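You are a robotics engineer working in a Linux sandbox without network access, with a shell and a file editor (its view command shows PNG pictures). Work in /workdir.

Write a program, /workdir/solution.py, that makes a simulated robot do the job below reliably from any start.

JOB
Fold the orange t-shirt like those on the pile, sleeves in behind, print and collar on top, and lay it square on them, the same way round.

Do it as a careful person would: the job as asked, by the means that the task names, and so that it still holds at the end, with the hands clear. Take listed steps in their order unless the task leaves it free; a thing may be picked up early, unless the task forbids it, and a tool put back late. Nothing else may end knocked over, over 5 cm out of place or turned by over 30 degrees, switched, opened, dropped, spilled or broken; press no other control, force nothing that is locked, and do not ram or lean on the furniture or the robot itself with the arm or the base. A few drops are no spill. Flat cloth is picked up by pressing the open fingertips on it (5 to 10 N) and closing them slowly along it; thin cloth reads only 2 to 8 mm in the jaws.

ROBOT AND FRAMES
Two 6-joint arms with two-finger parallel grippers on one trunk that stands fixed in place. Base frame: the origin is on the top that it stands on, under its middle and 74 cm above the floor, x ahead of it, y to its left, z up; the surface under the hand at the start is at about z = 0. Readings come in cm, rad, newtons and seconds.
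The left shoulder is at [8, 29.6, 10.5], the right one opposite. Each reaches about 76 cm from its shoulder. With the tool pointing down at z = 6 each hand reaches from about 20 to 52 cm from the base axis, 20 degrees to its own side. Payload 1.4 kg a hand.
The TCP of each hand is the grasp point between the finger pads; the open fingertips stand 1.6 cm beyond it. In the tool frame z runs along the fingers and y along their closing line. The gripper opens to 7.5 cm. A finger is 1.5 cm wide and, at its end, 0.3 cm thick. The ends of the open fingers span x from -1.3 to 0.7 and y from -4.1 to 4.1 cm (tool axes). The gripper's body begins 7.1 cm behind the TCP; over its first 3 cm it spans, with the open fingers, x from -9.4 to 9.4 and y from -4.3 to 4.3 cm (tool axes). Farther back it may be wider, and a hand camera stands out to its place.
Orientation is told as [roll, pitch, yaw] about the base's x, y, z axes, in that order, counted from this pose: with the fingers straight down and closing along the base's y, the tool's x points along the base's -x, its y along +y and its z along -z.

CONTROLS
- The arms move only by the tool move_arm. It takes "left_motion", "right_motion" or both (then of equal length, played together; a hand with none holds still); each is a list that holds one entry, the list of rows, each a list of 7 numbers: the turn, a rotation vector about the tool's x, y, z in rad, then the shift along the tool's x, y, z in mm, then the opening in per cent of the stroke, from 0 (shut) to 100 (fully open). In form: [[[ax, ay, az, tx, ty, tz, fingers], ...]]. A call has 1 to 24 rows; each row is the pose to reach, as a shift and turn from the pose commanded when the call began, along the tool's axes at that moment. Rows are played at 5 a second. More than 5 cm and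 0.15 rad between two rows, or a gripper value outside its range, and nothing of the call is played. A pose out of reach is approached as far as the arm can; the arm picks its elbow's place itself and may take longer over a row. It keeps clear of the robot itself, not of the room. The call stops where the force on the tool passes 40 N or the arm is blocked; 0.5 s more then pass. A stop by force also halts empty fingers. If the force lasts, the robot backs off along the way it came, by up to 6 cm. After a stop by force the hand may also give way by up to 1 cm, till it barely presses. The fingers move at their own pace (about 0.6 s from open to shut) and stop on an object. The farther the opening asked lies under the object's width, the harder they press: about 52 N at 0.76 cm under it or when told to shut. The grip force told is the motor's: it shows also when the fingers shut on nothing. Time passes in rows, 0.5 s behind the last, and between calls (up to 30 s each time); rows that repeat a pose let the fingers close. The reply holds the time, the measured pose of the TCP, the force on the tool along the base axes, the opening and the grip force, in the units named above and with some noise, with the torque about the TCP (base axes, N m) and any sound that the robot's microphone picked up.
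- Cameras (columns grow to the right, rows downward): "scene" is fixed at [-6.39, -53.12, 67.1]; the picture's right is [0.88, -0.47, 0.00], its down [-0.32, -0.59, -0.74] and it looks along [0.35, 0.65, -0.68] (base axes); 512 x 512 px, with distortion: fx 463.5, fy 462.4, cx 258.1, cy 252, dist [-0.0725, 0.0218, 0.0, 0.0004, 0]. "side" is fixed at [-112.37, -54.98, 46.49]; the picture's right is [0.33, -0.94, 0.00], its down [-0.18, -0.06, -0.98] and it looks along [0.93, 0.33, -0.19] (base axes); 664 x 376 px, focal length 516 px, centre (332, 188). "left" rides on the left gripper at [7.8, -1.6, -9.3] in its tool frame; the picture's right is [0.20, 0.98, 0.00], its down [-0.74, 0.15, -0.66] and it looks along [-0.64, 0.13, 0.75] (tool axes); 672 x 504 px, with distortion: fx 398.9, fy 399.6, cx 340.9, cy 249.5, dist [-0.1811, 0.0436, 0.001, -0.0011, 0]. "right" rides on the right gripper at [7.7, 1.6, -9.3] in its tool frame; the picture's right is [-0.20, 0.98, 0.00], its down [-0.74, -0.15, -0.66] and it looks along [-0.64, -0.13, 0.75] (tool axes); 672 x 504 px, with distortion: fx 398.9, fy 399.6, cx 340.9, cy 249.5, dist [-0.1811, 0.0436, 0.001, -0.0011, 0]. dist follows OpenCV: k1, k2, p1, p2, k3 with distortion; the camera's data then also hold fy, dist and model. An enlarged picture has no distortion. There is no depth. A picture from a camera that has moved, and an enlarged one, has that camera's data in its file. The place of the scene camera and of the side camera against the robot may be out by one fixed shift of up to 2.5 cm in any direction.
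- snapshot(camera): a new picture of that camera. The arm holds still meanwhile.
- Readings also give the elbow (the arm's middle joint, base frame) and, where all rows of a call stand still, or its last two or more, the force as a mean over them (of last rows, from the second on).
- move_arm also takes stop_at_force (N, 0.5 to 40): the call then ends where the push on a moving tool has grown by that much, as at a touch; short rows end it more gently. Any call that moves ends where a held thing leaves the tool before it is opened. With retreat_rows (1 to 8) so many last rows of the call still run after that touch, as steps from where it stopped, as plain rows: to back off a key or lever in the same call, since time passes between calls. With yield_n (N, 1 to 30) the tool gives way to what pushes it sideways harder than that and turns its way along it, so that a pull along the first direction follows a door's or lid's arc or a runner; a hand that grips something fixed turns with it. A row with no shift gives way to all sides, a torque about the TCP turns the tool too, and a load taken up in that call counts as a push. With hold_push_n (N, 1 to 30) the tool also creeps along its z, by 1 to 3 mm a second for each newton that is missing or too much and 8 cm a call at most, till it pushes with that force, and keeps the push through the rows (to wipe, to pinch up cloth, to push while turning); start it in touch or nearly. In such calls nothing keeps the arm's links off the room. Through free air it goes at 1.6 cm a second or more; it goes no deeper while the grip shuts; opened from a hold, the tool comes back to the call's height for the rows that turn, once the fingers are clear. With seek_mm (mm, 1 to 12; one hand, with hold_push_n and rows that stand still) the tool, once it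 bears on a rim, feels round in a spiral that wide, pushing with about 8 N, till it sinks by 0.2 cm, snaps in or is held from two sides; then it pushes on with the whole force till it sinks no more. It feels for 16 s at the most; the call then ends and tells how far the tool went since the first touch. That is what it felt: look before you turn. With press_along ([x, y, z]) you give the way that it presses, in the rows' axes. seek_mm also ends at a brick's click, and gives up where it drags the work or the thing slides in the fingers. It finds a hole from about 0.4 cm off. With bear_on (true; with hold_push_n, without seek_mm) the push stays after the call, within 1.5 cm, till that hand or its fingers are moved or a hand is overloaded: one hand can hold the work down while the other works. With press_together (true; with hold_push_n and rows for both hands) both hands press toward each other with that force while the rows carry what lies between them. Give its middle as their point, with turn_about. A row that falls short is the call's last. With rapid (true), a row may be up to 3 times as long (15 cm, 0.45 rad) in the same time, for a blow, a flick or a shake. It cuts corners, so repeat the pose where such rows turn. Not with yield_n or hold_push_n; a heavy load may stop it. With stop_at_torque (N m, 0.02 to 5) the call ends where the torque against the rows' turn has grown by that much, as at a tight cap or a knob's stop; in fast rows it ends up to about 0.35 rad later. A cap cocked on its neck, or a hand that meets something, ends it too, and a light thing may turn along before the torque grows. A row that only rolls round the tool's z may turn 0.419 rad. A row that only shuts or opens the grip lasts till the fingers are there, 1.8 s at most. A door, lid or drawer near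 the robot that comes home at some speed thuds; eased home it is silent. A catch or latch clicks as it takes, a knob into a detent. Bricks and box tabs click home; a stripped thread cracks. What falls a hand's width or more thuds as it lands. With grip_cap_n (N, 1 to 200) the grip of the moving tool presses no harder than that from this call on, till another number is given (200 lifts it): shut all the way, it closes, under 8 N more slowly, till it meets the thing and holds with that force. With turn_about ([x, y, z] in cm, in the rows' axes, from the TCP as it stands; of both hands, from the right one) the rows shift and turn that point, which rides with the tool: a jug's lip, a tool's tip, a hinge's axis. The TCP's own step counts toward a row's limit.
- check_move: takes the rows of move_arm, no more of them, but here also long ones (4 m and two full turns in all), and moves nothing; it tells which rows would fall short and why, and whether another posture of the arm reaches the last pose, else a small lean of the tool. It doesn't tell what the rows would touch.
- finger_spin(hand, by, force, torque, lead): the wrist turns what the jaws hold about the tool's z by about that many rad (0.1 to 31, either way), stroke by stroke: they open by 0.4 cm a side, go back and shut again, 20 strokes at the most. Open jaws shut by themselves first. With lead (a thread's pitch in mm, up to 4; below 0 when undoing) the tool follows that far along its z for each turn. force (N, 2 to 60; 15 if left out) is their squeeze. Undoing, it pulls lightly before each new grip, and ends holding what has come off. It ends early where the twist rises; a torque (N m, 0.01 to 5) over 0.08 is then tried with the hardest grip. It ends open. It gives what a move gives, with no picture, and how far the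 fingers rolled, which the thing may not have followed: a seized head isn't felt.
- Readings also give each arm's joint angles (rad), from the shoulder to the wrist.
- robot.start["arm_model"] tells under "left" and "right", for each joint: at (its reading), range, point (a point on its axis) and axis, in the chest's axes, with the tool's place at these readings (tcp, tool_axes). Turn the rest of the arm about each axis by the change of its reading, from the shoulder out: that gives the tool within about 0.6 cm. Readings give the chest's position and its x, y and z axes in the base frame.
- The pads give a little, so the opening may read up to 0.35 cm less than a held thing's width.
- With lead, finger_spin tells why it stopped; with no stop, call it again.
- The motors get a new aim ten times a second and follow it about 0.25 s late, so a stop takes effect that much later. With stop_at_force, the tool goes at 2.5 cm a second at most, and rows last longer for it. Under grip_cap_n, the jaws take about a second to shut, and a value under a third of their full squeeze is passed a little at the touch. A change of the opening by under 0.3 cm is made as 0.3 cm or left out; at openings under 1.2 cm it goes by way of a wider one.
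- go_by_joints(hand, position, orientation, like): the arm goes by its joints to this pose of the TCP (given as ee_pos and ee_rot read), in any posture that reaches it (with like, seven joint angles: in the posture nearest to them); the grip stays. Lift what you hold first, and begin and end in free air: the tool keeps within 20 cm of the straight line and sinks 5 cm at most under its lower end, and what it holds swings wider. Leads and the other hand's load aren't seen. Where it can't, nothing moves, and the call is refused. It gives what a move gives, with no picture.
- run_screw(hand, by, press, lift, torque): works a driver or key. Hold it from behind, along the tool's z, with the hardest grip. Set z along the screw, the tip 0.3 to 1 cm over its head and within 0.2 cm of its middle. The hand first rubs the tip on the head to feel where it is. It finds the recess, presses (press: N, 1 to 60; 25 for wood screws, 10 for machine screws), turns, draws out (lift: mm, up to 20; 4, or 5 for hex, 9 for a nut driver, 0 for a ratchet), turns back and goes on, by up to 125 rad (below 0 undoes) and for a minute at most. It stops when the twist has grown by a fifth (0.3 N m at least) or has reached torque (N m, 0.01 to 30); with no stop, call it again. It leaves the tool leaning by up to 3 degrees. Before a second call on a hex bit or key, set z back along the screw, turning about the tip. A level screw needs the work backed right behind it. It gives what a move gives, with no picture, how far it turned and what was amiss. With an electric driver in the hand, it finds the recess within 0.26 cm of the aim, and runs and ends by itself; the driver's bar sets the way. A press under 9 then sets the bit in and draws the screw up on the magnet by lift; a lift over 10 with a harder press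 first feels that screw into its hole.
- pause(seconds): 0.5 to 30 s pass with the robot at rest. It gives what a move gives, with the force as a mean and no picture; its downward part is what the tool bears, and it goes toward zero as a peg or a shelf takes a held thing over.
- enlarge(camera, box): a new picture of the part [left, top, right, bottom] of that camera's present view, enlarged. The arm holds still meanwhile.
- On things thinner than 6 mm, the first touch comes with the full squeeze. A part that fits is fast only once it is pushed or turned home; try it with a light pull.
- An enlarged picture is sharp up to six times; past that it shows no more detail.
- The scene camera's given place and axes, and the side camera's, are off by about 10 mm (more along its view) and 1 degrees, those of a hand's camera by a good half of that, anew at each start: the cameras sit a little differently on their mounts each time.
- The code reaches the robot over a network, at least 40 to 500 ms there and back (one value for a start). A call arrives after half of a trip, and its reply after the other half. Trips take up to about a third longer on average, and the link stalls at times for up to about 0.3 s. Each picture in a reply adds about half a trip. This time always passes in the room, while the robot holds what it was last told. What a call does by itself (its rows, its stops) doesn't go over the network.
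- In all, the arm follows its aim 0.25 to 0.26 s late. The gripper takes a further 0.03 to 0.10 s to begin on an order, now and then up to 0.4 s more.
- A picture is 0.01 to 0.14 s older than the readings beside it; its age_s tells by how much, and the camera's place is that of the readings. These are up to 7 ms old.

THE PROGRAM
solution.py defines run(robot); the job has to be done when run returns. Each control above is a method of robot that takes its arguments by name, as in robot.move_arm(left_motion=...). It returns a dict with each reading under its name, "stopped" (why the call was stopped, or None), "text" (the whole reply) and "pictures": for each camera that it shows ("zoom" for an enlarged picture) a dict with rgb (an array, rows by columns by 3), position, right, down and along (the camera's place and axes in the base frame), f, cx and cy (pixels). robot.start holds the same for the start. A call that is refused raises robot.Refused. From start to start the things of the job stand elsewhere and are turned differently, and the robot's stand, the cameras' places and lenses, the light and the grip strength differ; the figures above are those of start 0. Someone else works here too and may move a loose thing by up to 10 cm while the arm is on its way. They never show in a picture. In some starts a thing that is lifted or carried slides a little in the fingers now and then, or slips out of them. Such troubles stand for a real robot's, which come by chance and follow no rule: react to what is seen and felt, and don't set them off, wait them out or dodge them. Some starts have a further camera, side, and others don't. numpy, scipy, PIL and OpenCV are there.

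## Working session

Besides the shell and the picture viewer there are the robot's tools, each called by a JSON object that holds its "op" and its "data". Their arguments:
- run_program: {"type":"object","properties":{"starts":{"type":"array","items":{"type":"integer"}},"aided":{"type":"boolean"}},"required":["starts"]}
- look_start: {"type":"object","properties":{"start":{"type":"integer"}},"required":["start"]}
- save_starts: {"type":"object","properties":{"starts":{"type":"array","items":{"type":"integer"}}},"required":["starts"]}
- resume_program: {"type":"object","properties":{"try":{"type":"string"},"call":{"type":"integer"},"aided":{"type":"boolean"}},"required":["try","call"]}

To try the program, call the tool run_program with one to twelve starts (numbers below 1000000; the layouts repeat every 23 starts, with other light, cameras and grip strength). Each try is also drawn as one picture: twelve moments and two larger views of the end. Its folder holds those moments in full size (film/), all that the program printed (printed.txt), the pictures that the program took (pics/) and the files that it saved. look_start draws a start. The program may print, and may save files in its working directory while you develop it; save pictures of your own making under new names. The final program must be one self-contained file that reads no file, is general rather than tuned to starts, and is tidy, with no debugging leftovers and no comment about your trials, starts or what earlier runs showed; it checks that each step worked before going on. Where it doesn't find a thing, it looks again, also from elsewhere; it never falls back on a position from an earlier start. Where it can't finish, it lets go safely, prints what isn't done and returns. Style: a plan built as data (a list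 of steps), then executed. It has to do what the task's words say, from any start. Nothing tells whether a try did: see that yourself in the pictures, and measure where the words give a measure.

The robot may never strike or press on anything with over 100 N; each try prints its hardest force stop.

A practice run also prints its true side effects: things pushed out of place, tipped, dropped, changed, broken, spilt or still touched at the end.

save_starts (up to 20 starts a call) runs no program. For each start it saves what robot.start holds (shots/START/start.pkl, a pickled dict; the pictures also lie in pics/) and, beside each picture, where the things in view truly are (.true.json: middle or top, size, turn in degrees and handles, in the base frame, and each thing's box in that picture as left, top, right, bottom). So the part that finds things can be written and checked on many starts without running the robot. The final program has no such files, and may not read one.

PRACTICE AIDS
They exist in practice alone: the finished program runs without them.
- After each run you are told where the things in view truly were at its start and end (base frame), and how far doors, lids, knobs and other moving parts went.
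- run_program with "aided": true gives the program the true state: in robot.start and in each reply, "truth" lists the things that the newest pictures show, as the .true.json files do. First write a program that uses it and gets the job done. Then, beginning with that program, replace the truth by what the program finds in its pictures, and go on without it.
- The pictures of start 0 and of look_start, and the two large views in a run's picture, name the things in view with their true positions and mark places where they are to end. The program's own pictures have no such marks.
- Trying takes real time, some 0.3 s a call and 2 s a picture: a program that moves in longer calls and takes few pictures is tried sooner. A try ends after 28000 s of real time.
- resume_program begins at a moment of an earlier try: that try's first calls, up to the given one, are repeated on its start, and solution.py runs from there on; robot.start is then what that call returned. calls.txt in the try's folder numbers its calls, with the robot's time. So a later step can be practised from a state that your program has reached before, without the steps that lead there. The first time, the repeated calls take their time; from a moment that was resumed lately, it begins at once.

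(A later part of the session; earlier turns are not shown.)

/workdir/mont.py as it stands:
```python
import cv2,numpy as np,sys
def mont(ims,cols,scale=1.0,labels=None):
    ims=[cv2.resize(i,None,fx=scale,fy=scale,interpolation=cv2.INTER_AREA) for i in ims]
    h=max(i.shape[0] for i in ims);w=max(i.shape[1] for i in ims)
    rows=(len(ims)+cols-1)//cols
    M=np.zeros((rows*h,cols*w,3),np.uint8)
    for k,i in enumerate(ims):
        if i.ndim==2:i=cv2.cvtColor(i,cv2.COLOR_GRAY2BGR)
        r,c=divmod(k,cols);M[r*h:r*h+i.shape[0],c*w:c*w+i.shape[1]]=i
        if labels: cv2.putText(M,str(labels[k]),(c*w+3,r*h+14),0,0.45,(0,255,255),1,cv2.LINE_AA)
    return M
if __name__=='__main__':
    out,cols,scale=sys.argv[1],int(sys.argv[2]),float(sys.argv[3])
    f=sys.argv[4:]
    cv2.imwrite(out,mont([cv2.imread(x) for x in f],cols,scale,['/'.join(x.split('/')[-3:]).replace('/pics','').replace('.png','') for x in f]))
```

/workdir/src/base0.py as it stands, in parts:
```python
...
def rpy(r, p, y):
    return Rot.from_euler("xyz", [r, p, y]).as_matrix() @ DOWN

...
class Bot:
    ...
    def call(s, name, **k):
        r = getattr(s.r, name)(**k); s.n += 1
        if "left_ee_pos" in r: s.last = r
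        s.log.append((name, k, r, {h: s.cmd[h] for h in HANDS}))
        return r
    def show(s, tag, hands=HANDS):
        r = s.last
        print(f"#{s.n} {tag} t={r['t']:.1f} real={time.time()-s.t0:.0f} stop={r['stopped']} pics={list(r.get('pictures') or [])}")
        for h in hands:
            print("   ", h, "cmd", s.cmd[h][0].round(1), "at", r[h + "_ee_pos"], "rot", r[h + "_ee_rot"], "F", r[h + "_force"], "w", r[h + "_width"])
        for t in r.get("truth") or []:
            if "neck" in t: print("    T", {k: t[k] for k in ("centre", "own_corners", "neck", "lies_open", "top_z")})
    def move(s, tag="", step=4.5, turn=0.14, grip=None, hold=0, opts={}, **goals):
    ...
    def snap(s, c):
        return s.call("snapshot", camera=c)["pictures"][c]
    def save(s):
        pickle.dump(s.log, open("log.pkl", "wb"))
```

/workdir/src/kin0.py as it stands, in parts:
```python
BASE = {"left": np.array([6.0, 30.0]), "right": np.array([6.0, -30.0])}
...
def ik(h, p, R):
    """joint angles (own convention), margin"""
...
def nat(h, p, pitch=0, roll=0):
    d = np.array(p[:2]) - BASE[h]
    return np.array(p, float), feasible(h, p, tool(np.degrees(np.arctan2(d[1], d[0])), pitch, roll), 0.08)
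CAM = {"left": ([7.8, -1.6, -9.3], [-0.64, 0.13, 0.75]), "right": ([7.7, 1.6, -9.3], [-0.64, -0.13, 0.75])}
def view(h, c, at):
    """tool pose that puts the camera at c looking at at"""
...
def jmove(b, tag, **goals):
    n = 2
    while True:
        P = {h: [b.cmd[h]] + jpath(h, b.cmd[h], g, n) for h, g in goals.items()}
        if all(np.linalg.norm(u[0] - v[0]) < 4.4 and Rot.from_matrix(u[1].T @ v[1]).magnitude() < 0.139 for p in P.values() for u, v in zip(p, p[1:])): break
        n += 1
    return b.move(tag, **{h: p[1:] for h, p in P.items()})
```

{"op": "run_program", "data": {"starts": [2], "aided": true}}

```text
start 2: the program ran to its end; ended at 39 s after 21 calls; force stops 0; side effects: camp tee is still touched; picture: runs/005_start2/film.png
truly, at the start (base frame, cm): orange t-shirt middle [19.9, -1.0, 2.6], its own corners (two of the hem, then the upper outer ends) [[15.3, 0.6, 0.2], [20.7, -2.3, 2.7], [10.2, 7.0, 0.2], [17.8, -9.5, 0.1]], the middle of its top edge [27.0, 9.5, 0.3], 20% lying open; folded orange t-shirt middle [23.3, -51.9, 3.1], turned -107.0 degrees; folded orange t-shirt middle [23.2, -51.6, 1.0], turned -109.0 degrees
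truly, at the end (base frame, cm): orange t-shirt middle [32.6, -3.7, 38.7], its own corners (two of the hem, then the upper outer ends) [[30.1, -4.0, 14.3], [33.7, -2.4, 16.7], [35.0, -1.3, 38.0], [39.6, -4.4, 31.9]], the middle of its top edge [34.4, -1.8, 55.7], 9% lying open
3
    T {'centre': [20.5, -0.5, 2.5], 'own_corners': [[15.4, 0.8, 0.2], [21.1, -1.8, 2.3], [10.2, 6.7, 0.2], [18.1, -9.3, 0.1]], 'neck': [27.6, 9.0, 0.1], 'lies_open': 0.2, 'top_z': 7.6}
t: 22.8
left_ee_pos: [26.1, 8.29, 1.76]
left_ee_rot: [-0.002, -0.017, -0.834]
left_force: [0.3, -1.2, 8.6]
left_mean force: [0.41, -0.78, 4.22]
left_ft_torque: [0.09, 0.1, -0.07]
left_width: 0.33
left_finger_force: 36.1
left_joint angles: [0.824, 0.319, 0.0, 1.887, 0.918, 1.569, -0.01]
left_elbow: [13.0, 22.5, 35.62]
right_ee_pos: [39.91, -29.39, 12.1]
right_ee_rot: [0.014, 0.017, -0.009]
right_force: [-0.8, -0.2, -0.2]
right_mean force: [-0.22, 0.01, -0.16]
right_ft_torque: [0.0, -0.01, 0.01]
right_width: 7.51
right_finger_force: 0.1
right_joint angles: [0.01, 0.454, 0.0, 1.286, 1.419, 1.557, 0.019]
right_elbow: [19.61, -29.89, 34.2]
left joints allow a turn about the tool's z of: [2.094, -2.094]
chest position: [-0.01, -0.03, 10.5]
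chest axes: [[1.0, 0.0, 0.0001], [0.0, 1.0, 0.0], [-0.0001, 0.0, 1.0]]
#14 lift t=27.3 real=61 stop=None pics=[]
    left cmd [30.  0. 60.] at [31.12, -0.41, 56.0] rot [3.077, -1.354, 2.343] F [-1.0, 3.3, -7.8] w 0.33
    T {'centre': [33.6, -4.7, 38.2], 'own_corners': [[31.4, -7.3, 13.8], [33.8, -3.3, 16.1], [36.7, -2.1, 37.1], [42.0, -5.1, 31.7]], 'neck': [34.6, -1.8, 54.8], 'lies_open': 0.1, 'top_z': 58.5}
#18 pause t=31.2 real=79 stop=None pics=[]
    left cmd [30.  0. 60.] at [31.06, -0.35, 56.69] rot [3.088, -1.33, 2.33] F [-1.5, 3.6, -7.8] w 0.33
    right cmd [ 39.9 -29.4  12.1] at [39.91, -29.39, 12.11] rot [0.014, 0.017, -0.009] F [0.1, 0.5, 0.1] w 7.51
    T {'centre': [32.7, -3.6, 38.6], 'own_corners': [[30.2, -3.9, 14.1], [33.7, -2.3, 16.6], [35.1, -1.2, 37.8], [39.6, -4.3, 31.8]], 'neck': [34.5, -1.8, 55.5], 'lies_open': 0.09, 'top_z': 59.1}
#19 view t=36.8 real=100 stop=None pics=[]
    right cmd [ 44.2 -27.2  34.5] at [44.83, -27.33, 34.06] rot [-1.676, -0.098, 2.43] F [4.6, 0.1, 2.9] w 7.51
    T {'centre': [32.6, -3.7, 38.7], 'own_corners': [[30.1, -3.9, 14.2], [33.7, -2.4, 16.7], [35.0, -1.3, 37.9], [39.6, -4.4, 31.8]], 'neck': [34.5, -1.8, 55.6], 'lies_open': 0.09, 'top_z': 59.2}
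#20 view t=38.7 real=107 stop=None pics=[]
    right cmd [ 33.5 -23.3  36.8] at [34.31, -23.71, 36.88] rot [-1.727, 0.7, 2.557] F [3.7, -1.3, 2.9] w 7.51
    T {'centre': [32.6, -3.7, 38.7], 'own_corners': [[30.1, -3.9, 14.3], [33.7, -2.4, 16.7], [35.0, -1.3, 37.9], [39.6, -4.4, 31.9]], 'neck': [34.4, -1.8, 55.7], 'lies_open': 0.09, 'top_z': 59.2}
```

```bash
cd /workdir; R=runs/005_start2; grep -A1 "^#" $R/printed.txt | grep -v "^--" | head -24| cut -c1-200; python3 mont.py v/a.png 4 0.7 $(ls $R/pics/*.png | grep -v /000_)
```

```text
#0 start t=0.0 real=0 stop=None pics=['scene', 'right', 'left', 'side']
    left cmd [39.8 29.4 10.8] at [39.78, 29.38, 10.8] rot [-0.012, 0.01, 0.009] F [0.4, -0.6, -0.2] w 7.51
#1 view t=3.1 real=1 stop=None pics=[]
    left cmd [21.3  5.2 23.1] at [21.62, 5.59, 22.54] rot [-0.295, 0.874, 0.923] F [4.8, 1.2, 3.0] w 7.51
#3 snaps t=3.1 real=3 stop=None pics=[]
    left cmd [21.3  5.2 23.1] at [21.62, 5.59, 22.54] rot [-0.295, 0.874, 0.923] F [4.8, 1.2, 3.0] w 7.51
#4 view t=9.4 real=5 stop=None pics=[]
    left cmd [25.8 15.1 10.2] at [25.52, 14.98, 10.52] rot [0.211, -0.019, -1.925] F [1.0, 0.6, 4.0] w 7.51
#5 view t=11.2 real=6 stop=None pics=[]
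    left cmd [28.2 14.3 11.3] at [28.11, 14.17, 11.83] rot [0.201, 0.257, -2.43] F [1.6, 0.4, 3.1] w 7.51
#7 over t=14.9 real=9 stop=None pics=[]
    left cmd [26.   8.5 12. ] at [26.18, 8.68, 12.11] rot [0.014, -0.014, -0.871] F [-5.1, 4.0, -3.4] w 7.51
#9 down t=16.4 real=11 stop=None pics=[]
    left cmd [26.   8.5  4. ] at [25.65, 9.06, 4.81] rot [0.011, 0.028, -0.839] F [1.1, -0.3, 1.5] w 7.51
#10 touch t=19.1 real=20 stop=stopped in row 10 (left hand): the force on the tool changed by as much as was asked; the commanded pose now lies on the row's line, as far along as the tool got pics=[]
    left cmd [26.   8.5 -1. ] at [26.07, 8.39, 2.19] rot [0.004, -0.009, -0.839] F [-0.2, 0.8, 1.5] w 7.47
#12 pinch t=22.8 real=38 stop=None pics=[]
    left cmd [26.1  8.4  2.2] at [26.1, 8.29, 1.76] rot [-0.002, -0.017, -0.834] F [0.3, -1.2, 8.6] w 0.33
#14 lift t=27.3 real=61 stop=None pics=[]
    left cmd [30.  0. 60.] at [31.12, -0.41, 56.0] rot [3.077, -1.354, 2.343] F [-1.0, 3.3, -7.8] w 0.33
#18 pause t=31.2 real=79 stop=None pics=[]
    left cmd [30.  0. 60.] at [31.06, -0.35, 56.69] rot [3.088, -1.33, 2.33] F [-1.5, 3.6, -7.8] w 0.33
#19 view t=36.8 real=100 stop=None pics=[]
    right cmd [ 44.2 -27.2  34.5] at [44.83, -27.33, 34.06] rot [-1.676, -0.098, 2.43] F [4.6, 0.1, 2.9] w 7.51
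```

View /workdir/v/a.png

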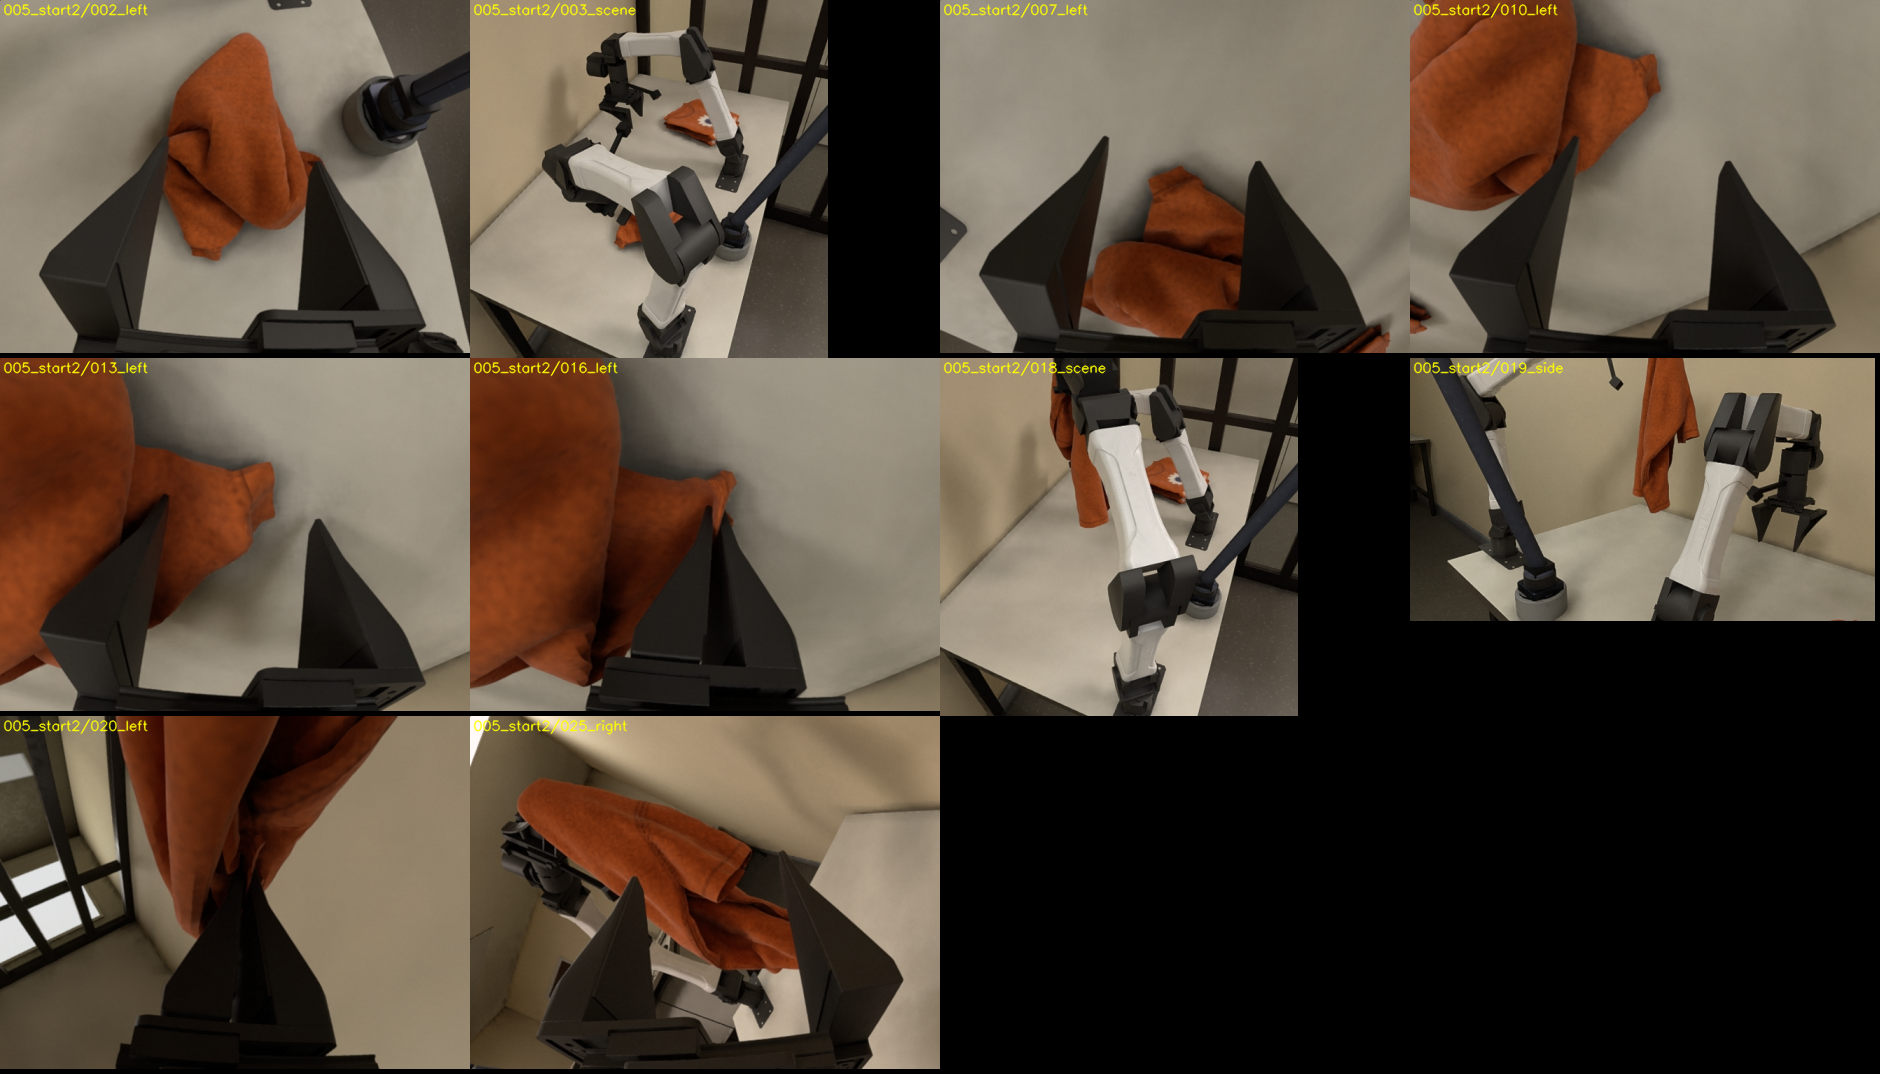

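```bash
cd /workdir
cat > src/e2.py <<'E'

def T(b):
    for n, k, r, c in b.log[::-1] + [(0, 0, b.r.start, 0)]:
        for t in r.get("truth") or []:
            if "neck" in t: return t
def at(h, p, close, pitch=0):
    """closing line at angle close (deg, base frame)"""
    d = np.array(p[:2]) - BASE[h]; yaw = np.degrees(np.arctan2(d[1], d[0]))
    roll = (close - 90 - yaw + 90) % 180 - 90
    return nat(h, p, pitch, roll)
def pinch(b, h, P, close, op=70, pitch=0):
    b.grip[h] = op
    jmove(b, "over", **{h: at(h, [*P, 10], close, pitch)})
    b.move("down", **{h: at(h, [*P, 2.2], close, pitch)}, step=2)
    b.move("press", grip={h: op}, hold=3, opts=dict(hold_push_n=5))
    b.snap(h)
    b.move("pinch", grip={h: (op, 0)}, hold=5, opts=dict(hold_push_n=5))
    b.snap(h)
    b.move("up", **{h: at(h, [*P, 10], close, pitch)})
def run(robot):
    b = Bot(robot); b.show("start")
    try: go(b)
    finally: b.save()
def go(b):
    for l, r in [(([22, 15, 40], [15, 0, 0]), ([22, -20, 40], [15, -5, 0])), (([30, 20, 45], [25, -10, 0]), ([30, -35, 45], [25, -40, 0])),
                 (([40, 15, 40], [15, -10, 0]), ([40, -20, 40], [15, 5, 0])), (([15, 20, 45], [25, 0, 0]), ([15, -20, 45], [25, 0, 0]))]:
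        jmove(b, "view", left=view("left", *l), right=view("right", *r))
        b.snap("left"); b.snap("right")
    jmove(b, "park", left=nat("left", [28, 20, 15], 10), right=nat("right", [25, -42, 22], 30))
    pinch(b, "left", [26, 8.5], 140)
    b.move("lift", left=[nat("left", [28, 5, 35], 55), nat("left", [30, -5, 58], 108)])
    b.snap("scene"); b.snap("side")
    b.move("lay", left=[nat("left", [30, -5, 46], 80), nat("left", [30, 22, 24], 40)], step=3)
    b.snap("scene"); b.snap("side")
    for h, o, sg in [("right", "left", -1), ("left", "right", 1), ("right", "left", -1)]:
        t = T(b); C = np.array(t["own_corners"] + t["corners"]); P = C[np.argmax(sg * C[:, 1])]
        print("tip", P, t)
        jmove(b, "view", **{h: view(h, [P[0], P[1] + sg * 12, 30], [P[0], P[1], 0])})
        b.snap(h)
        pinch(b, h, [P[0], P[1] - sg * 1.5], 0)
        if b.n > 65: break
        jmove(b, "level", **{h: nat(h, [30, sg * 15, 30], 45)})
        b.move("let go", grip={o: 100}, hold=2)
        jmove(b, "lift", **{h: nat(h, [30, 0, 70], 134), o: nat(o, [25, -sg * 38, 22], 30)})
        b.snap("scene"); b.snap("side")
        b.move("lay", **{h: [nat(h, [30, -sg * 4, 62], 118), nat(h, [30, sg * 24, 38], 65)]}, step=3)
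        b.snap("scene"); b.snap("side")
    jmove(b, "spread", left=nat("left", [32, 27, 45], 75), right=nat("right", [32, -27, 45], 75))
    b.snap("scene"); b.snap("side")
E
cat src/base0.py src/kin0.py src/e2.py > solution.py; cat > fake.py <<'E'
# kinematic stand-in robot for dry runs
import pickle,numpy as np,copy
from scipy.spatial.transform import Rotation as Rot
import solution as S
class Fake:
    class Refused(Exception): pass
    def __init__(s,start):
        s.start=pickle.load(open(f'/workdir/shots/{start}/start.pkl','rb'))
        import json; s.start['truth']=json.load(open(f'/workdir/shots/{start}/pics/000_scene.true.json'))['things']
        s.st=copy.copy(s.start); s.c={h:(np.array(s.st[h+'_ee_pos']),S.rpy(*s.st[h+'_ee_rot'])) for h in S.HANDS}
    def move_arm(s,**k):
        for h in S.HANDS:
            if h+'_motion' in k:
                p,R=s.c[h]
                for i,r in enumerate(k[h+'_motion'][0]):
                    q=(p+R@np.array(r[3:6])/10,R@Rot.from_rotvec(r[:3]).as_matrix())
                    if S.ik(h,*q)[1]<0: print('!!!! unreachable',h,i,q[0],S.ik(h,*q))
                s.c[h]=q;n=i+1
                s.st[h+'_ee_pos']=list(q[0].round(2));s.st[h+'_ee_rot']=list(Rot.from_matrix(q[1]@S.DOWN).as_euler('xyz'))
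        s.st['t']+=n*.2+.5
        return copy.copy(s.st)
    def snapshot(s,camera): return s.st
    def pause(s,seconds): return s.st
E
cd /tmp; PYTHONPATH=/workdir python3 -c "
import fake,solution
solution.run(fake.Fake(2))" | grep "^#\|!!!\|Err" | cut -c1-110
```

```text
Traceback (most recent call last):
  File "<string>", line 2, in <module>
    import fake,solution
  File "/workdir/fake.py", line 4, in <module>
    import solution as S
  File "/workdir/solution.py", line 2, in <module>
    import numpy as np, cv2
ModuleNotFoundError: No module named 'cv2'
```

```bash
cd /tmp; echo $PYTHONPATH; PYTHONPATH=$PYTHONPATH:/workdir python3 -c "
import fake,solution
solution.run(fake.Fake(2))" | grep "^#\|!!!\|Err" | cut -c1-50 | tr '\n' ' '
```

```text
#0 start t=0.0 real=0 stop=None pics=['scene', 'ri #1 view t=5.3 real=0 stop=None pics=['scene', 'rig #2 view t=6.0 real=0 stop=None pics=['scene', 'rig Traceback (most recent call last):
  File "<string>", line 3, in <module>
    solution.run(fake.Fake(2))
    ~~~~~~~~~~~~^^^^^^^^^^^^^^
  File "/workdir/solution.py", line 159, in run
    try: go(b)
         ~~^^^
  File "/workdir/solution.py", line 164, in go
    jmove(b, "view", left=view("left", *l), right=view("right", *r))
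                                                  ~~~~^^^^^^^^^^^^^
  File "/workdir/solution.py", line 126, in view
    assert m[i] > 0.02, m[i]
           ^^^^^^^^^^^
AssertionError: -0.07062524282392357
```

```bash
cd /workdir; cat >> src/kin0.py <<'E'
def view(h, c, at, near=None):
    rng = np.random.default_rng(0); N = 6000
    dc = rng.normal(size=(N, 3)) * rng.uniform(0, 8, (N, 1)); cs = np.array(c, float) + dc
    d = np.array(at, float) - cs; d /= np.linalg.norm(d, axis=1)[:, None]
    o, a = map(np.array, CAM[h]); a = a / np.linalg.norm(a)
    a = a + 0.2 * np.array([0.74, 0, 0.66]); a /= np.linalg.norm(a)
    ax = np.cross(a, d); s = np.linalg.norm(ax, axis=1)
    Rs = (Rot.from_rotvec(rng.uniform(0, 2 * np.pi, (N, 1)) * d) * Rot.from_rotvec(ax / s[:, None] * np.arctan2(s, d @ a)[:, None])).as_matrix()
    ps = cs - Rs @ o
    q, m = ik(h, ps, Rs)
    cost = np.linalg.norm(dc, axis=1) + 100 * (m < 0.08) + 2 * np.abs(q[:, 4]) + np.abs(q[:, 5] - (1 if h == "right" else -1))
    i = cost.argmin(); assert m[i] > 0.05
    return ps[i], Rs[i]
E
cat src/base0.py src/kin0.py src/e2.py > solution.py; cd /tmp; python3 -c "
import fake,solution
solution.run(fake.Fake(2))" | grep "^#\|!!!\|Err\|cmd" | cut -c1-38 | tr '\n' ' ' | tr -s ' '
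```

```text
#0 start t=0.0 real=0 stop=None pics=[ left cmd [39.8 29.4 10.8] at [39.7 right cmd [ 39.9 -29.4 12.1] at [ #1 view t=5.3 real=0 stop=None pics=[' left cmd [21. 11.2 25.7] at [np.f right cmd [ 17.6 -13.9 22. ] at [ #4 view t=10.6 real=0 stop=None pics=[ left cmd [25.7 12.5 29.5] at [np.f right cmd [ 20.1 -29.8 13.7] at [ #5 view t=14.3 real=0 stop=None pics=[ left cmd [28.8 14.2 31.9] at [np.f right cmd [ 21.7 -41.2 14.6] at [ #8 view t=16.6 real=0 stop=None pics=[ left cmd [30.3 8.8 24.3] at [np.f right cmd [ 24.8 -14.6 23.2] at [ #11 view t=18.5 real=0 stop=None pics= left cmd [15.8 12.7 30.2] at [np.f right cmd [ 18. -15.2 29.3] at [ #14 park t=22.0 real=0 stop=None pics= left cmd [28. 20. 15.] at [np.floa right cmd [ 25. -42. 22.] at [np. #15 over t=25.3 real=0 stop=None pics= left cmd [26. 8.5 10. ] at [np.f #16 down t=26.6 real=0 stop=None pics= left cmd [26. 8.5 2.2] at [np.f #17 press t=27.9 real=0 stop=None pics left cmd [26. 8.5 2.2] at [np.f #19 pinch t=29.6 real=0 stop=None pics left cmd [26. 8.5 2.2] at [np.f #21 up t=30.5 real=0 stop=None pics=[' left cmd [26. 8.5 10. ] at [np.f #22 lift t=34.8 real=0 stop=None pics= left cmd [30. -5. 58.] at [np.floa #25 lay t=38.5 real=0 stop=None pics=[ left cmd [30. 22. 24.] at [np.floa #28 view t=43.0 real=0 stop=None pics= right cmd [ 13.8 -19.9 13.2] at [ #30 over t=44.3 real=0 stop=None pics= right cmd [ 14.4 -14. 10. ] at [ #31 down t=45.6 real=0 stop=None pics= right cmd [ 14.4 -14. 2.2] at [ #32 press t=46.9 real=0 stop=None pics right cmd [ 14.4 -14. 2.2] at [ #34 pinch t=48.6 real=0 stop=None pics right cmd [ 14.4 -14. 2.2] at [ #36 up t=49.5 real=0 stop=None pics=[' right cmd [ 14.4 -14. 10. ] at [ #37 level t=52.0 real=0 stop=None pics right cmd [ 30. -15. 30.] at [np. #38 let go t=53.1 real=0 stop=None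 pic left cmd [30. 22. 24.] at [np.floa #39 lift t=56.0 real=0 stop=None pics= right cmd [30. 0. 70.] at [np.flo left cmd [25. 38. 22.] at [np.floa #42 lay t=59.7 real=0 stop=None pics=[ right cmd [ 30. -24. 38.] at [np. #45 view t=63.0 real=0 stop=None pics= left cmd [28.5 20.3 18. ] at [np.f #47 over t=68.1 real=0 stop=None pics= left cmd [28.3 9.2 10. ] at [np.f #48 down t=69.4 real=0 stop=None pics= left cmd [28.3 9.2 2.2] at [np.f #49 press t=70.7 real=0 stop=None pics left cmd [28.3 9.2 2.2] at [np.f #51 pinch t=72.4 real=0 stop=None pics left cmd [28.3 9.2 2.2] at [np.f #53 up t=73.3 real=0 stop=None pics=[' left cmd [28.3 9.2 10. ] at [np.f #54 level t=75.8 real=0 stop=None pics left cmd [30. 15. 30.] at [np.floa #55 let go t=76.9 real=0 stop=None pic right cmd [ 30. -24. 38.] at [np. #56 lift t=79.8 real=0 stop=None pics= left cmd [30. -0. 70.] at [np.floa right cmd [ 25. -38. 22.] at [np. #59 lay t=83.5 real=0 stop=None pics=[ left cmd [30. 24. 38.] at [np.floa #62 view t=87.6 real=0 stop=None pics= right cmd [ 13.8 -19.9 13.2] at [ #64 over t=88.9 real=0 stop=None pics= right cmd [ 14.4 -14. 10. ] at [ #65 down t=90.2 real=0 stop=None pics= right cmd [ 14.4 -14. 2.2] at [ #66 press t=91.5 real=0 stop=None pics right cmd [ 14.4 -14. 2.2] at [ #68 pinch t=93.2 real=0 stop=None pics right cmd [ 14.4 -14. 2.2] at [ #70 up t=94.1 real=0 stop=None pics=[' right cmd [ 14.4 -14. 10. ] at [ #71 spread t=97.6 real=0 stop=None pic left cmd [32. 27. 45.] at [np.floa right cmd [ 32. -27. 45.] at [np. 
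```

{"op": "run_program", "data": {"starts": [25,48,71,94], "aided": true}}

```text
start 25: the program ran to its end; ended at 145 s after 73 calls; force stops 0; side effects: camp tee is still touched; picture: runs/006_start25/film.png
truly, at the start (base frame, cm): orange t-shirt middle [19.9, -1.0, 2.6], its own corners (two of the hem, then the upper outer ends) [[15.3, 0.6, 0.2], [20.7, -2.3, 2.7], [10.2, 7.0, 0.2], [17.8, -9.5, 0.1]], the middle of its top edge [27.0, 9.5, 0.3], 20% lying open; folded orange t-shirt middle [23.3, -51.9, 3.1], turned -107.0 degrees; folded orange t-shirt middle [23.2, -51.6, 1.0], turned -109.0 degrees
truly, at the end (base frame, cm): orange t-shirt middle [33.8, -23.5, 9.7], its own corners (two of the hem, then the upper outer ends) [[33.9, -26.6, 40.0], [37.7, -31.7, 7.3], [32.4, -30.1, 0.5], [34.6, -27.3, 0.1]], the middle of its top edge [31.9, -12.7, 0.4], 16% lying open
 [29.6, -42.68, 17.89] rot [-0.189, 0.585, -2.845] F [1.0, 0.3, 3.2] w 7.5
    T {'centre': [34.9, -22.0, 3.0], 'own_corners': [[30.9, -33.3, 0.2], [32.6, -24.6, 6.2], [29.6, -25.0, 0.1], [31.8, -18.9, 0.1]], 'neck': [30.6, -11.4, 0.4], 'lies_open': 0.18, 'top_z': 10.6}
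#64 over t=130.3 real=537 stop=None pics=[]
    right cmd [ 31.2 -32.8  10. ] at [30.59, -32.38, 8.79] rot [-0.042, 0.016, -1.59] F [-3.2, 0.9, -3.2] w 5.3
    T {'centre': [34.9, -22.0, 3.0], 'own_corners': [[30.9, -33.3, 0.2], [32.6, -24.6, 6.2], [29.6, -25.0, 0.1], [31.8, -18.9, 0.1]], 'neck': [30.6, -11.4, 0.4], 'lies_open': 0.18, 'top_z': 10.6}
#65 down t=132.0 real=540 stop=None pics=[]
    right cmd [ 31.2 -32.8   2.2] at [30.81, -32.79, 2.18] rot [-0.035, 0.002, -1.571] F [-0.2, -0.6, 9.5] w 5.26
    T {'centre': [34.9, -22.1, 3.0], 'own_corners': [[30.9, -33.2, 0.2], [32.5, -24.7, 6.1], [29.6, -25.0, 0.1], [31.8, -18.9, 0.1]], 'neck': [30.6, -11.4, 0.4], 'lies_open': 0.18, 'top_z': 10.6}
#66 press t=133.8 real=550 stop=None pics=[]
    right cmd [ 31.2 -32.8   2.2] at [30.83, -32.79, 2.18] rot [-0.033, 0.002, -1.566] F [-1.3, -0.7, 7.4] w 5.28
    T {'centre': [34.9, -22.1, 3.0], 'own_corners': [[31.0, -33.2, 0.2], [32.5, -24.7, 6.1], [29.6, -25.0, 0.1], [31.8, -18.9, 0.1]], 'neck': [30.6, -11.4, 0.4], 'lies_open': 0.18, 'top_z': 10.5}
#68 pinch t=137.4 real=575 stop=None pics=[]
    right cmd [ 30.8 -32.8   2.2] at [31.57, -32.95, 2.0] rot [-0.002, -0.007, -1.566] F [-1.2, -1.2, 7.5] w 0.18
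    T {'centre': [34.9, -22.1, 2.9], 'own_corners': [[30.6, -33.2, 0.1], [32.5, -24.7, 6.1], [29.6, -25.0, 0.1], [31.8, -18.9, 0.1]], 'neck': [30.6, -11.4, 0.4], 'lies_open': 0.18, 'top_z': 10.5}
#70 up t=139.4 real=587 stop=None pics=[]
    right cmd [ 31.2 -32.8  10. ] at [31.81, -32.99, 8.09] rot [0.008, -0.012, -1.566] F [-0.7, 0.5, -1.0] w 0.16
    T {'centre': [34.9, -22.1, 3.0], 'own_corners': [[31.0, -33.3, 6.2], [32.8, -24.7, 6.2], [29.6, -25.0, 0.1], [31.8, -18.9, 0.1]], 'neck': [30.6, -11.4, 0.4], 'lies_open': 0.18, 'top_z': 10.5}
#71 spread t=143.9 real=608 stop=None pics=[]
    left cmd [32. 27. 45.] at [32.22, 25.88, 42.94] rot [0.04, -1.283, -0.168] F [-1.8, -3.0, -6.9] w 0.0
    right cmd [ 32. -27.  45.] at [32.25, -26.99, 42.16] rot [0.035, -1.232, 0.072] F [-0.9, -2.7, -6.0] w 0.06
    T {'centre': [33.8, -23.5, 9.7], 'own_corners': [[33.9, -26.7, 39.9], [37.7, -31.6, 7.3], [32.4, -30.1, 0.4], [34.6, -27.3, 0.1]], 'neck': [31.9, -12.7, 0.4], 'lies_open': 0.16, 'top_z': 40.5}

start 48: the program ran to its end; ended at 127 s after 73 calls; force stops 0; side effects: camp tee is still touched; picture: runs/006_start48/film.png
truly, at the start (base frame, cm): orange t-shirt middle [19.9, -1.0, 2.6], its own corners (two of the hem, then the upper outer ends) [[15.3, 0.6, 0.2], [20.7, -2.3, 2.7], [10.2, 7.0, 0.2], [17.8, -9.5, 0.1]], the middle of its top edge [27.0, 9.5, 0.3], 20% lying open; folded orange t-shirt middle [23.3, -51.9, 3.1], turned -107.0 degrees; folded orange t-shirt middle [23.2, -51.6, 1.0], turned -109.0 degrees
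truly, at the end (base frame, cm): orange t-shirt middle [34.5, 4.0, 35.6], its own corners (two of the hem, then the upper outer ends) [[38.2, -4.4, 20.3], [33.0, -26.1, 41.6], [31.5, -4.8, 18.3], [36.3, 28.3, 35.5]], the middle of its top edge [33.8, 19.7, 30.5], 18% lying open
stop=None pics=[]
    right cmd [28.6 -1.  18.4] at [28.34, -1.59, 16.29] rot [0.525, 0.632, -0.29] F [-7.3, -2.2, -4.1] w 7.49
    T {'centre': [32.6, 20.2, 16.7], 'own_corners': [[39.9, 22.4, 1.6], [26.8, 7.7, 1.1], [29.0, 21.2, 0.7], [33.7, 27.0, 30.4]], 'neck': [36.3, 23.7, 25.1], 'lies_open': 0.15, 'top_z': 38.7}
#64 over t=116.3 real=578 stop=None pics=[]
    right cmd [26.8  9.2 10. ] at [26.14, 9.0, 8.89] rot [-0.016, -0.119, 1.566] F [-5.7, -10.8, -4.1] w 5.29
    T {'centre': [32.8, 20.5, 16.6], 'own_corners': [[39.9, 22.2, 1.6], [26.7, 7.7, 1.1], [29.0, 21.3, 0.7], [33.7, 27.0, 30.3]], 'neck': [36.5, 23.4, 25.1], 'lies_open': 0.15, 'top_z': 38.6}
#65 down t=117.8 real=585 stop=None pics=[]
    right cmd [26.8  9.2  2.2] at [26.08, 8.68, 1.85] rot [0.03, 0.005, 1.574] F [-2.1, -6.6, 1.0] w 5.29
    T {'centre': [33.0, 21.2, 16.6], 'own_corners': [[40.2, 22.6, 1.6], [26.8, 7.6, 1.1], [29.6, 23.0, 0.7], [33.7, 27.0, 30.3]], 'neck': [36.6, 23.4, 25.1], 'lies_open': 0.15, 'top_z': 38.6}
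#66 press t=119.3 real=591 stop=None pics=[]
    right cmd [26.8  9.2  2.2] at [26.09, 8.72, 1.74] rot [0.025, 0.009, 1.578] F [2.3, 5.5, 9.3] w 5.29
    T {'centre': [33.0, 21.2, 16.6], 'own_corners': [[40.2, 22.5, 1.6], [26.8, 7.7, 1.1], [29.5, 23.0, 0.7], [33.6, 27.0, 30.3]], 'neck': [36.6, 23.4, 25.1], 'lies_open': 0.15, 'top_z': 38.6}
#68 pinch t=121.8 real=601 stop=None pics=[]
    right cmd [26.1  8.7  1.7] at [26.83, 8.62, 1.71] rot [-0.017, 0.016, 1.578] F [-2.0, -5.1, 5.7] w 0.25
    T {'centre': [32.9, 21.2, 16.6], 'own_corners': [[40.1, 22.5, 1.5], [27.6, 7.6, 1.6], [29.5, 23.0, 0.7], [33.6, 27.0, 30.2]], 'neck': [36.6, 23.4, 25.1], 'lies_open': 0.15, 'top_z': 38.6}
#70 up t=123.1 real=608 stop=None pics=[]
    right cmd [26.8  9.2 10. ] at [26.58, 9.4, 6.39] rot [-0.016, -0.082, 1.576] F [-0.6, -0.3, -2.1] w 0.22
    T {'centre': [32.8, 21.0, 16.7], 'own_corners': [[40.1, 22.5, 1.5], [27.2, 8.5, 6.0], [29.5, 23.0, 0.7], [33.6, 27.0, 30.2]], 'neck': [36.5, 23.3, 25.0], 'lies_open': 0.15, 'top_z': 38.5}
#71 spread t=126.5 real=624 stop=None pics=[]
    left cmd [32. 27. 45.] at [32.24, 25.62, 41.25] rot [-0.002, -1.276, -0.161] F [-1.9, -3.8, -5.9] w 0.18
    right cmd [ 32. -27.  45.] at [32.61, -25.96, 42.91] rot [-0.039, -1.253, 0.206] F [-1.3, 3.9, 5.5] w 0.22
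    T {'centre': [34.0, 4.0, 35.8], 'own_corners': [[37.3, -4.6, 20.4], [33.0, -26.1, 41.8], [29.1, -4.9, 18.8], [36.5, 28.4, 35.5]], 'neck': [33.2, 19.7, 30.5], 'lies_open': 0.19, 'top_z': 45.2}

start 71: the program ran to its end; ended at 139 s after 73 calls; force stops 0; side effects: camp tee is still touched; picture: runs/006_start71/film.png
truly, at the start (base frame, cm): orange t-shirt middle [19.9, -1.0, 2.6], its own corners (two of the hem, then the upper outer ends) [[15.3, 0.6, 0.2], [20.7, -2.3, 2.7], [10.2, 7.0, 0.2], [17.8, -9.5, 0.1]], the middle of its top edge [27.0, 9.5, 0.3], 20% lying open; folded orange t-shirt middle [23.3, -51.9, 3.1], turned -107.0 degrees; folded orange t-shirt middle [23.2, -51.6, 1.0], turned -109.0 degrees
truly, at the end (base frame, cm): orange t-shirt middle [35.2, 3.5, 34.5], its own corners (two of the hem, then the upper outer ends) [[34.8, -24.9, 39.9], [31.8, -11.3, 17.8], [33.4, 16.9, 22.1], [39.8, 4.7, 27.0]], the middle of its top edge [34.1, 25.8, 41.4], 20% lying open
9 stop=None pics=[]
    right cmd [42.4 -6.4 18.2] at [42.35, -6.75, 15.73] rot [0.45, 0.74, -0.693] F [-10.0, -0.1, -3.0] w 7.49
    T {'centre': [34.2, 19.3, 14.6], 'own_corners': [[36.8, 3.5, 0.5], [28.8, 7.3, 1.6], [26.3, 20.6, 16.4], [40.1, 22.9, 11.6]], 'neck': [32.4, 23.6, 35.8], 'lies_open': 0.19, 'top_z': 38.5}
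#64 over t=126.5 real=579 stop=None pics=[]
    right cmd [41.2  4.4 10. ] at [40.41, 4.19, 8.76] rot [-0.147, -0.175, 1.569] F [-5.5, -6.3, -1.7] w 5.28
    T {'centre': [34.2, 19.3, 14.6], 'own_corners': [[36.8, 3.5, 0.5], [28.9, 7.3, 1.6], [26.3, 20.6, 16.4], [40.1, 22.9, 11.5]], 'neck': [32.4, 23.6, 35.8], 'lies_open': 0.19, 'top_z': 38.5}
#65 down t=128.0 real=586 stop=None pics=[]
    right cmd [41.2  4.4  2.2] at [40.75, 4.17, 1.91] rot [-0.07, -0.089, 1.59] F [-7.6, -8.7, -0.1] w 5.28
    T {'centre': [34.2, 19.3, 14.5], 'own_corners': [[37.1, 3.6, 0.1], [28.9, 7.3, 1.6], [26.3, 20.6, 16.4], [40.0, 23.0, 11.5]], 'neck': [32.4, 23.6, 35.8], 'lies_open': 0.19, 'top_z': 38.5}
#66 press t=129.6 real=592 stop=None pics=[]
    right cmd [41.2  4.4  2.2] at [40.76, 4.21, 1.83] rot [-0.068, -0.089, 1.592] F [-0.6, 0.0, 7.4] w 5.28
    T {'centre': [34.2, 19.3, 14.5], 'own_corners': [[37.1, 3.6, 0.1], [28.9, 7.3, 1.6], [26.3, 20.6, 16.4], [40.0, 23.0, 11.5]], 'neck': [32.4, 23.6, 35.8], 'lies_open': 0.19, 'top_z': 38.4}
#68 pinch t=133.0 real=605 stop=None pics=[]
    right cmd [40.8  4.2  1.8] at [40.7, 4.26, 1.64] rot [-0.066, -0.089, 1.592] F [2.7, 3.8, 9.4] w 0.24
    T {'centre': [34.3, 19.3, 14.5], 'own_corners': [[39.4, 3.4, 0.3], [29.2, 7.0, 1.6], [26.3, 20.6, 16.3], [40.1, 23.0, 11.5]], 'neck': [32.4, 23.6, 35.7], 'lies_open': 0.19, 'top_z': 38.4}
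#70 up t=134.5 real=613 stop=None pics=[]
    right cmd [41.2  4.4 10. ] at [41.06, 4.58, 5.97] rot [-0.136, -0.154, 1.598] F [0.8, 0.5, -0.8] w 0.21
    T {'centre': [34.3, 19.3, 14.6], 'own_corners': [[39.7, 4.1, 2.7], [29.2, 7.1, 1.6], [26.2, 20.6, 16.3], [40.0, 23.0, 11.4]], 'neck': [32.4, 23.6, 35.7], 'lies_open': 0.19, 'top_z': 38.4}
#71 spread t=137.9 real=626 stop=None pics=[]
    left cmd [32. 27. 45.] at [33.26, 25.8, 42.34] rot [-0.026, -1.22, -0.136] F [-2.1, -2.9, -7.4] w 0.24
    right cmd [ 32. -27.  45.] at [32.4, -25.99, 42.98] rot [-0.115, -1.279, 0.272] F [-2.5, 3.2, 4.6] w 0.21
    T {'centre': [35.1, 3.4, 34.7], 'own_corners': [[34.7, -24.9, 40.1], [31.4, -11.4, 18.0], [33.4, 16.7, 22.2], [39.4, 4.5, 27.2]], 'neck': [34.1, 25.8, 41.4], 'lies_open': 0.2, 'top_z': 44.7}

start 94: the program ran to its end; ended at 127 s after 73 calls; force stops 0; side effects: camp tee is still touched; picture: runs/006_start94/film.png
truly, at the start (base frame, cm): orange t-shirt middle [19.9, -1.0, 2.6], its own corners (two of the hem, then the upper outer ends) [[15.3, 0.6, 0.2], [20.7, -2.3, 2.7], [10.2, 7.0, 0.2], [17.8, -9.5, 0.1]], the middle of its top edge [27.0, 9.5, 0.3], 20% lying open; folded orange t-shirt middle [23.3, -51.9, 3.1], turned -107.0 degrees; folded orange t-shirt middle [23.2, -51.6, 1.0], turned -109.0 degrees
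truly, at the end (base frame, cm): orange t-shirt middle [35.2, 1.2, 31.1], its own corners (two of the hem, then the upper outer ends) [[40.7, -7.5, 16.3], [33.5, -27.0, 42.0], [29.7, -6.2, 13.9], [36.6, 22.5, 29.7]], the middle of its top edge [34.3, 17.5, 27.1], 21% lying open
stop=None pics=[]
    right cmd [ 26.7 -11.8  18.2] at [26.87, -12.42, 16.88] rot [0.454, 0.747, -0.695] F [0.1, -0.9, 2.2] w 7.48
    T {'centre': [33.7, 17.4, 11.4], 'own_corners': [[41.5, 13.7, 0.2], [25.5, -2.5, 0.9], [31.2, 20.7, 0.1], [36.7, 27.2, 24.6]], 'neck': [33.0, 24.9, 20.4], 'lies_open': 0.21, 'top_z': 35.3}
#64 over t=115.8 real=564 stop=None pics=[]
    right cmd [25.5 -1.  10. ] at [24.41, -1.1, 8.77] rot [0.065, -0.01, 1.541] F [-5.2, -7.9, -3.1] w 5.28
    T {'centre': [33.7, 17.4, 11.4], 'own_corners': [[41.5, 13.7, 0.2], [25.5, -2.5, 0.9], [31.2, 20.7, 0.1], [36.7, 27.2, 24.6]], 'neck': [33.0, 24.9, 20.4], 'lies_open': 0.21, 'top_z': 35.3}
#65 down t=117.3 real=571 stop=None pics=[]
    right cmd [25.5 -1.   2.2] at [24.33, -1.5, 1.87] rot [0.063, 0.006, 1.567] F [0.5, 0.2, 3.3] w 5.28
    T {'centre': [33.7, 17.4, 11.4], 'own_corners': [[41.5, 13.7, 0.2], [25.8, -2.5, 1.0], [31.2, 20.7, 0.1], [36.7, 27.2, 24.6]], 'neck': [33.0, 24.9, 20.4], 'lies_open': 0.21, 'top_z': 35.3}
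#66 press t=118.7 real=576 stop=None pics=[]
    right cmd [25.5 -1.   2.2] at [24.48, -1.35, 1.75] rot [0.054, 0.0, 1.569] F [0.9, 1.6, 6.9] w 5.26
    T {'centre': [33.7, 17.4, 11.4], 'own_corners': [[41.5, 13.7, 0.2], [25.9, -2.3, 1.1], [31.2, 20.7, 0.1], [36.7, 27.2, 24.6]], 'neck': [33.0, 24.9, 20.4], 'lies_open': 0.21, 'top_z': 35.3}
#68 pinch t=121.3 real=586 stop=None pics=[]
    right cmd [24.5 -1.4  1.8] at [25.07, -1.3, 1.66] rot [0.019, 0.003, 1.571] F [2.3, 2.2, 8.6] w 0.22
    T {'centre': [33.5, 17.3, 11.4], 'own_corners': [[41.9, 13.7, 0.2], [25.8, -1.7, 1.4], [31.2, 20.7, 0.1], [36.7, 27.2, 24.5]], 'neck': [33.0, 24.9, 20.4], 'lies_open': 0.21, 'top_z': 35.3}
#70 up t=122.6 real=590 stop=None pics=[]
    right cmd [25.5 -1.  10. ] at [25.72, -0.26, 7.31] rot [0.016, -0.007, 1.571] F [0.7, 0.3, -1.8] w 0.22
    T {'centre': [33.6, 17.4, 11.5], 'own_corners': [[41.9, 13.7, 0.2], [26.5, -0.4, 6.9], [31.2, 20.7, 0.1], [36.7, 27.2, 24.5]], 'neck': [33.0, 25.0, 20.4], 'lies_open': 0.2, 'top_z': 35.3}
#71 spread t=126.3 real=605 stop=None pics=[]
    left cmd [32. 27. 45.] at [33.01, 24.35, 42.47] rot [0.108, -1.239, -0.266] F [-2.4, -2.6, -7.3] w 0.18
    right cmd [ 32. -27.  45.] at [32.66, -26.92, 42.45] rot [-0.066, -1.243, 0.209] F [-1.2, 2.3, -1.6] w 0.22
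    T {'centre': [35.1, 1.2, 31.1], 'own_corners': [[40.9, -7.7, 16.5], [33.5, -27.1, 41.9], [29.0, -6.3, 14.1], [36.7, 22.4, 29.7]], 'neck': [34.2, 17.3, 27.2], 'lies_open': 0.22, 'top_z': 43.5}
```

```bash
cd /workdir; for r in runs/006*; do stat -c '%y %n' $r/solution.py $r/log.pkl $r/film.png | cut -c12-19,36-; done; R=runs/006_start94;  python3 mont.py v/a.png 6 0.47 $(ls $R/pics/*.png | grep -v "/000_" | tail -n +9)
```

```text
04:06:52 runs/006_start25/solution.py
04:17:06 runs/006_start25/log.pkl
00:00:00 runs/006_start25/film.png
04:06:54 runs/006_start48/solution.py
04:17:21 runs/006_start48/log.pkl
00:00:00 runs/006_start48/film.png
04:06:53 runs/006_start71/solution.py
04:17:23 runs/006_start71/log.pkl
00:00:00 runs/006_start71/film.png
04:06:51 runs/006_start94/solution.py
04:17:00 runs/006_start94/log.pkl
00:00:00 runs/006_start94/film.png
```

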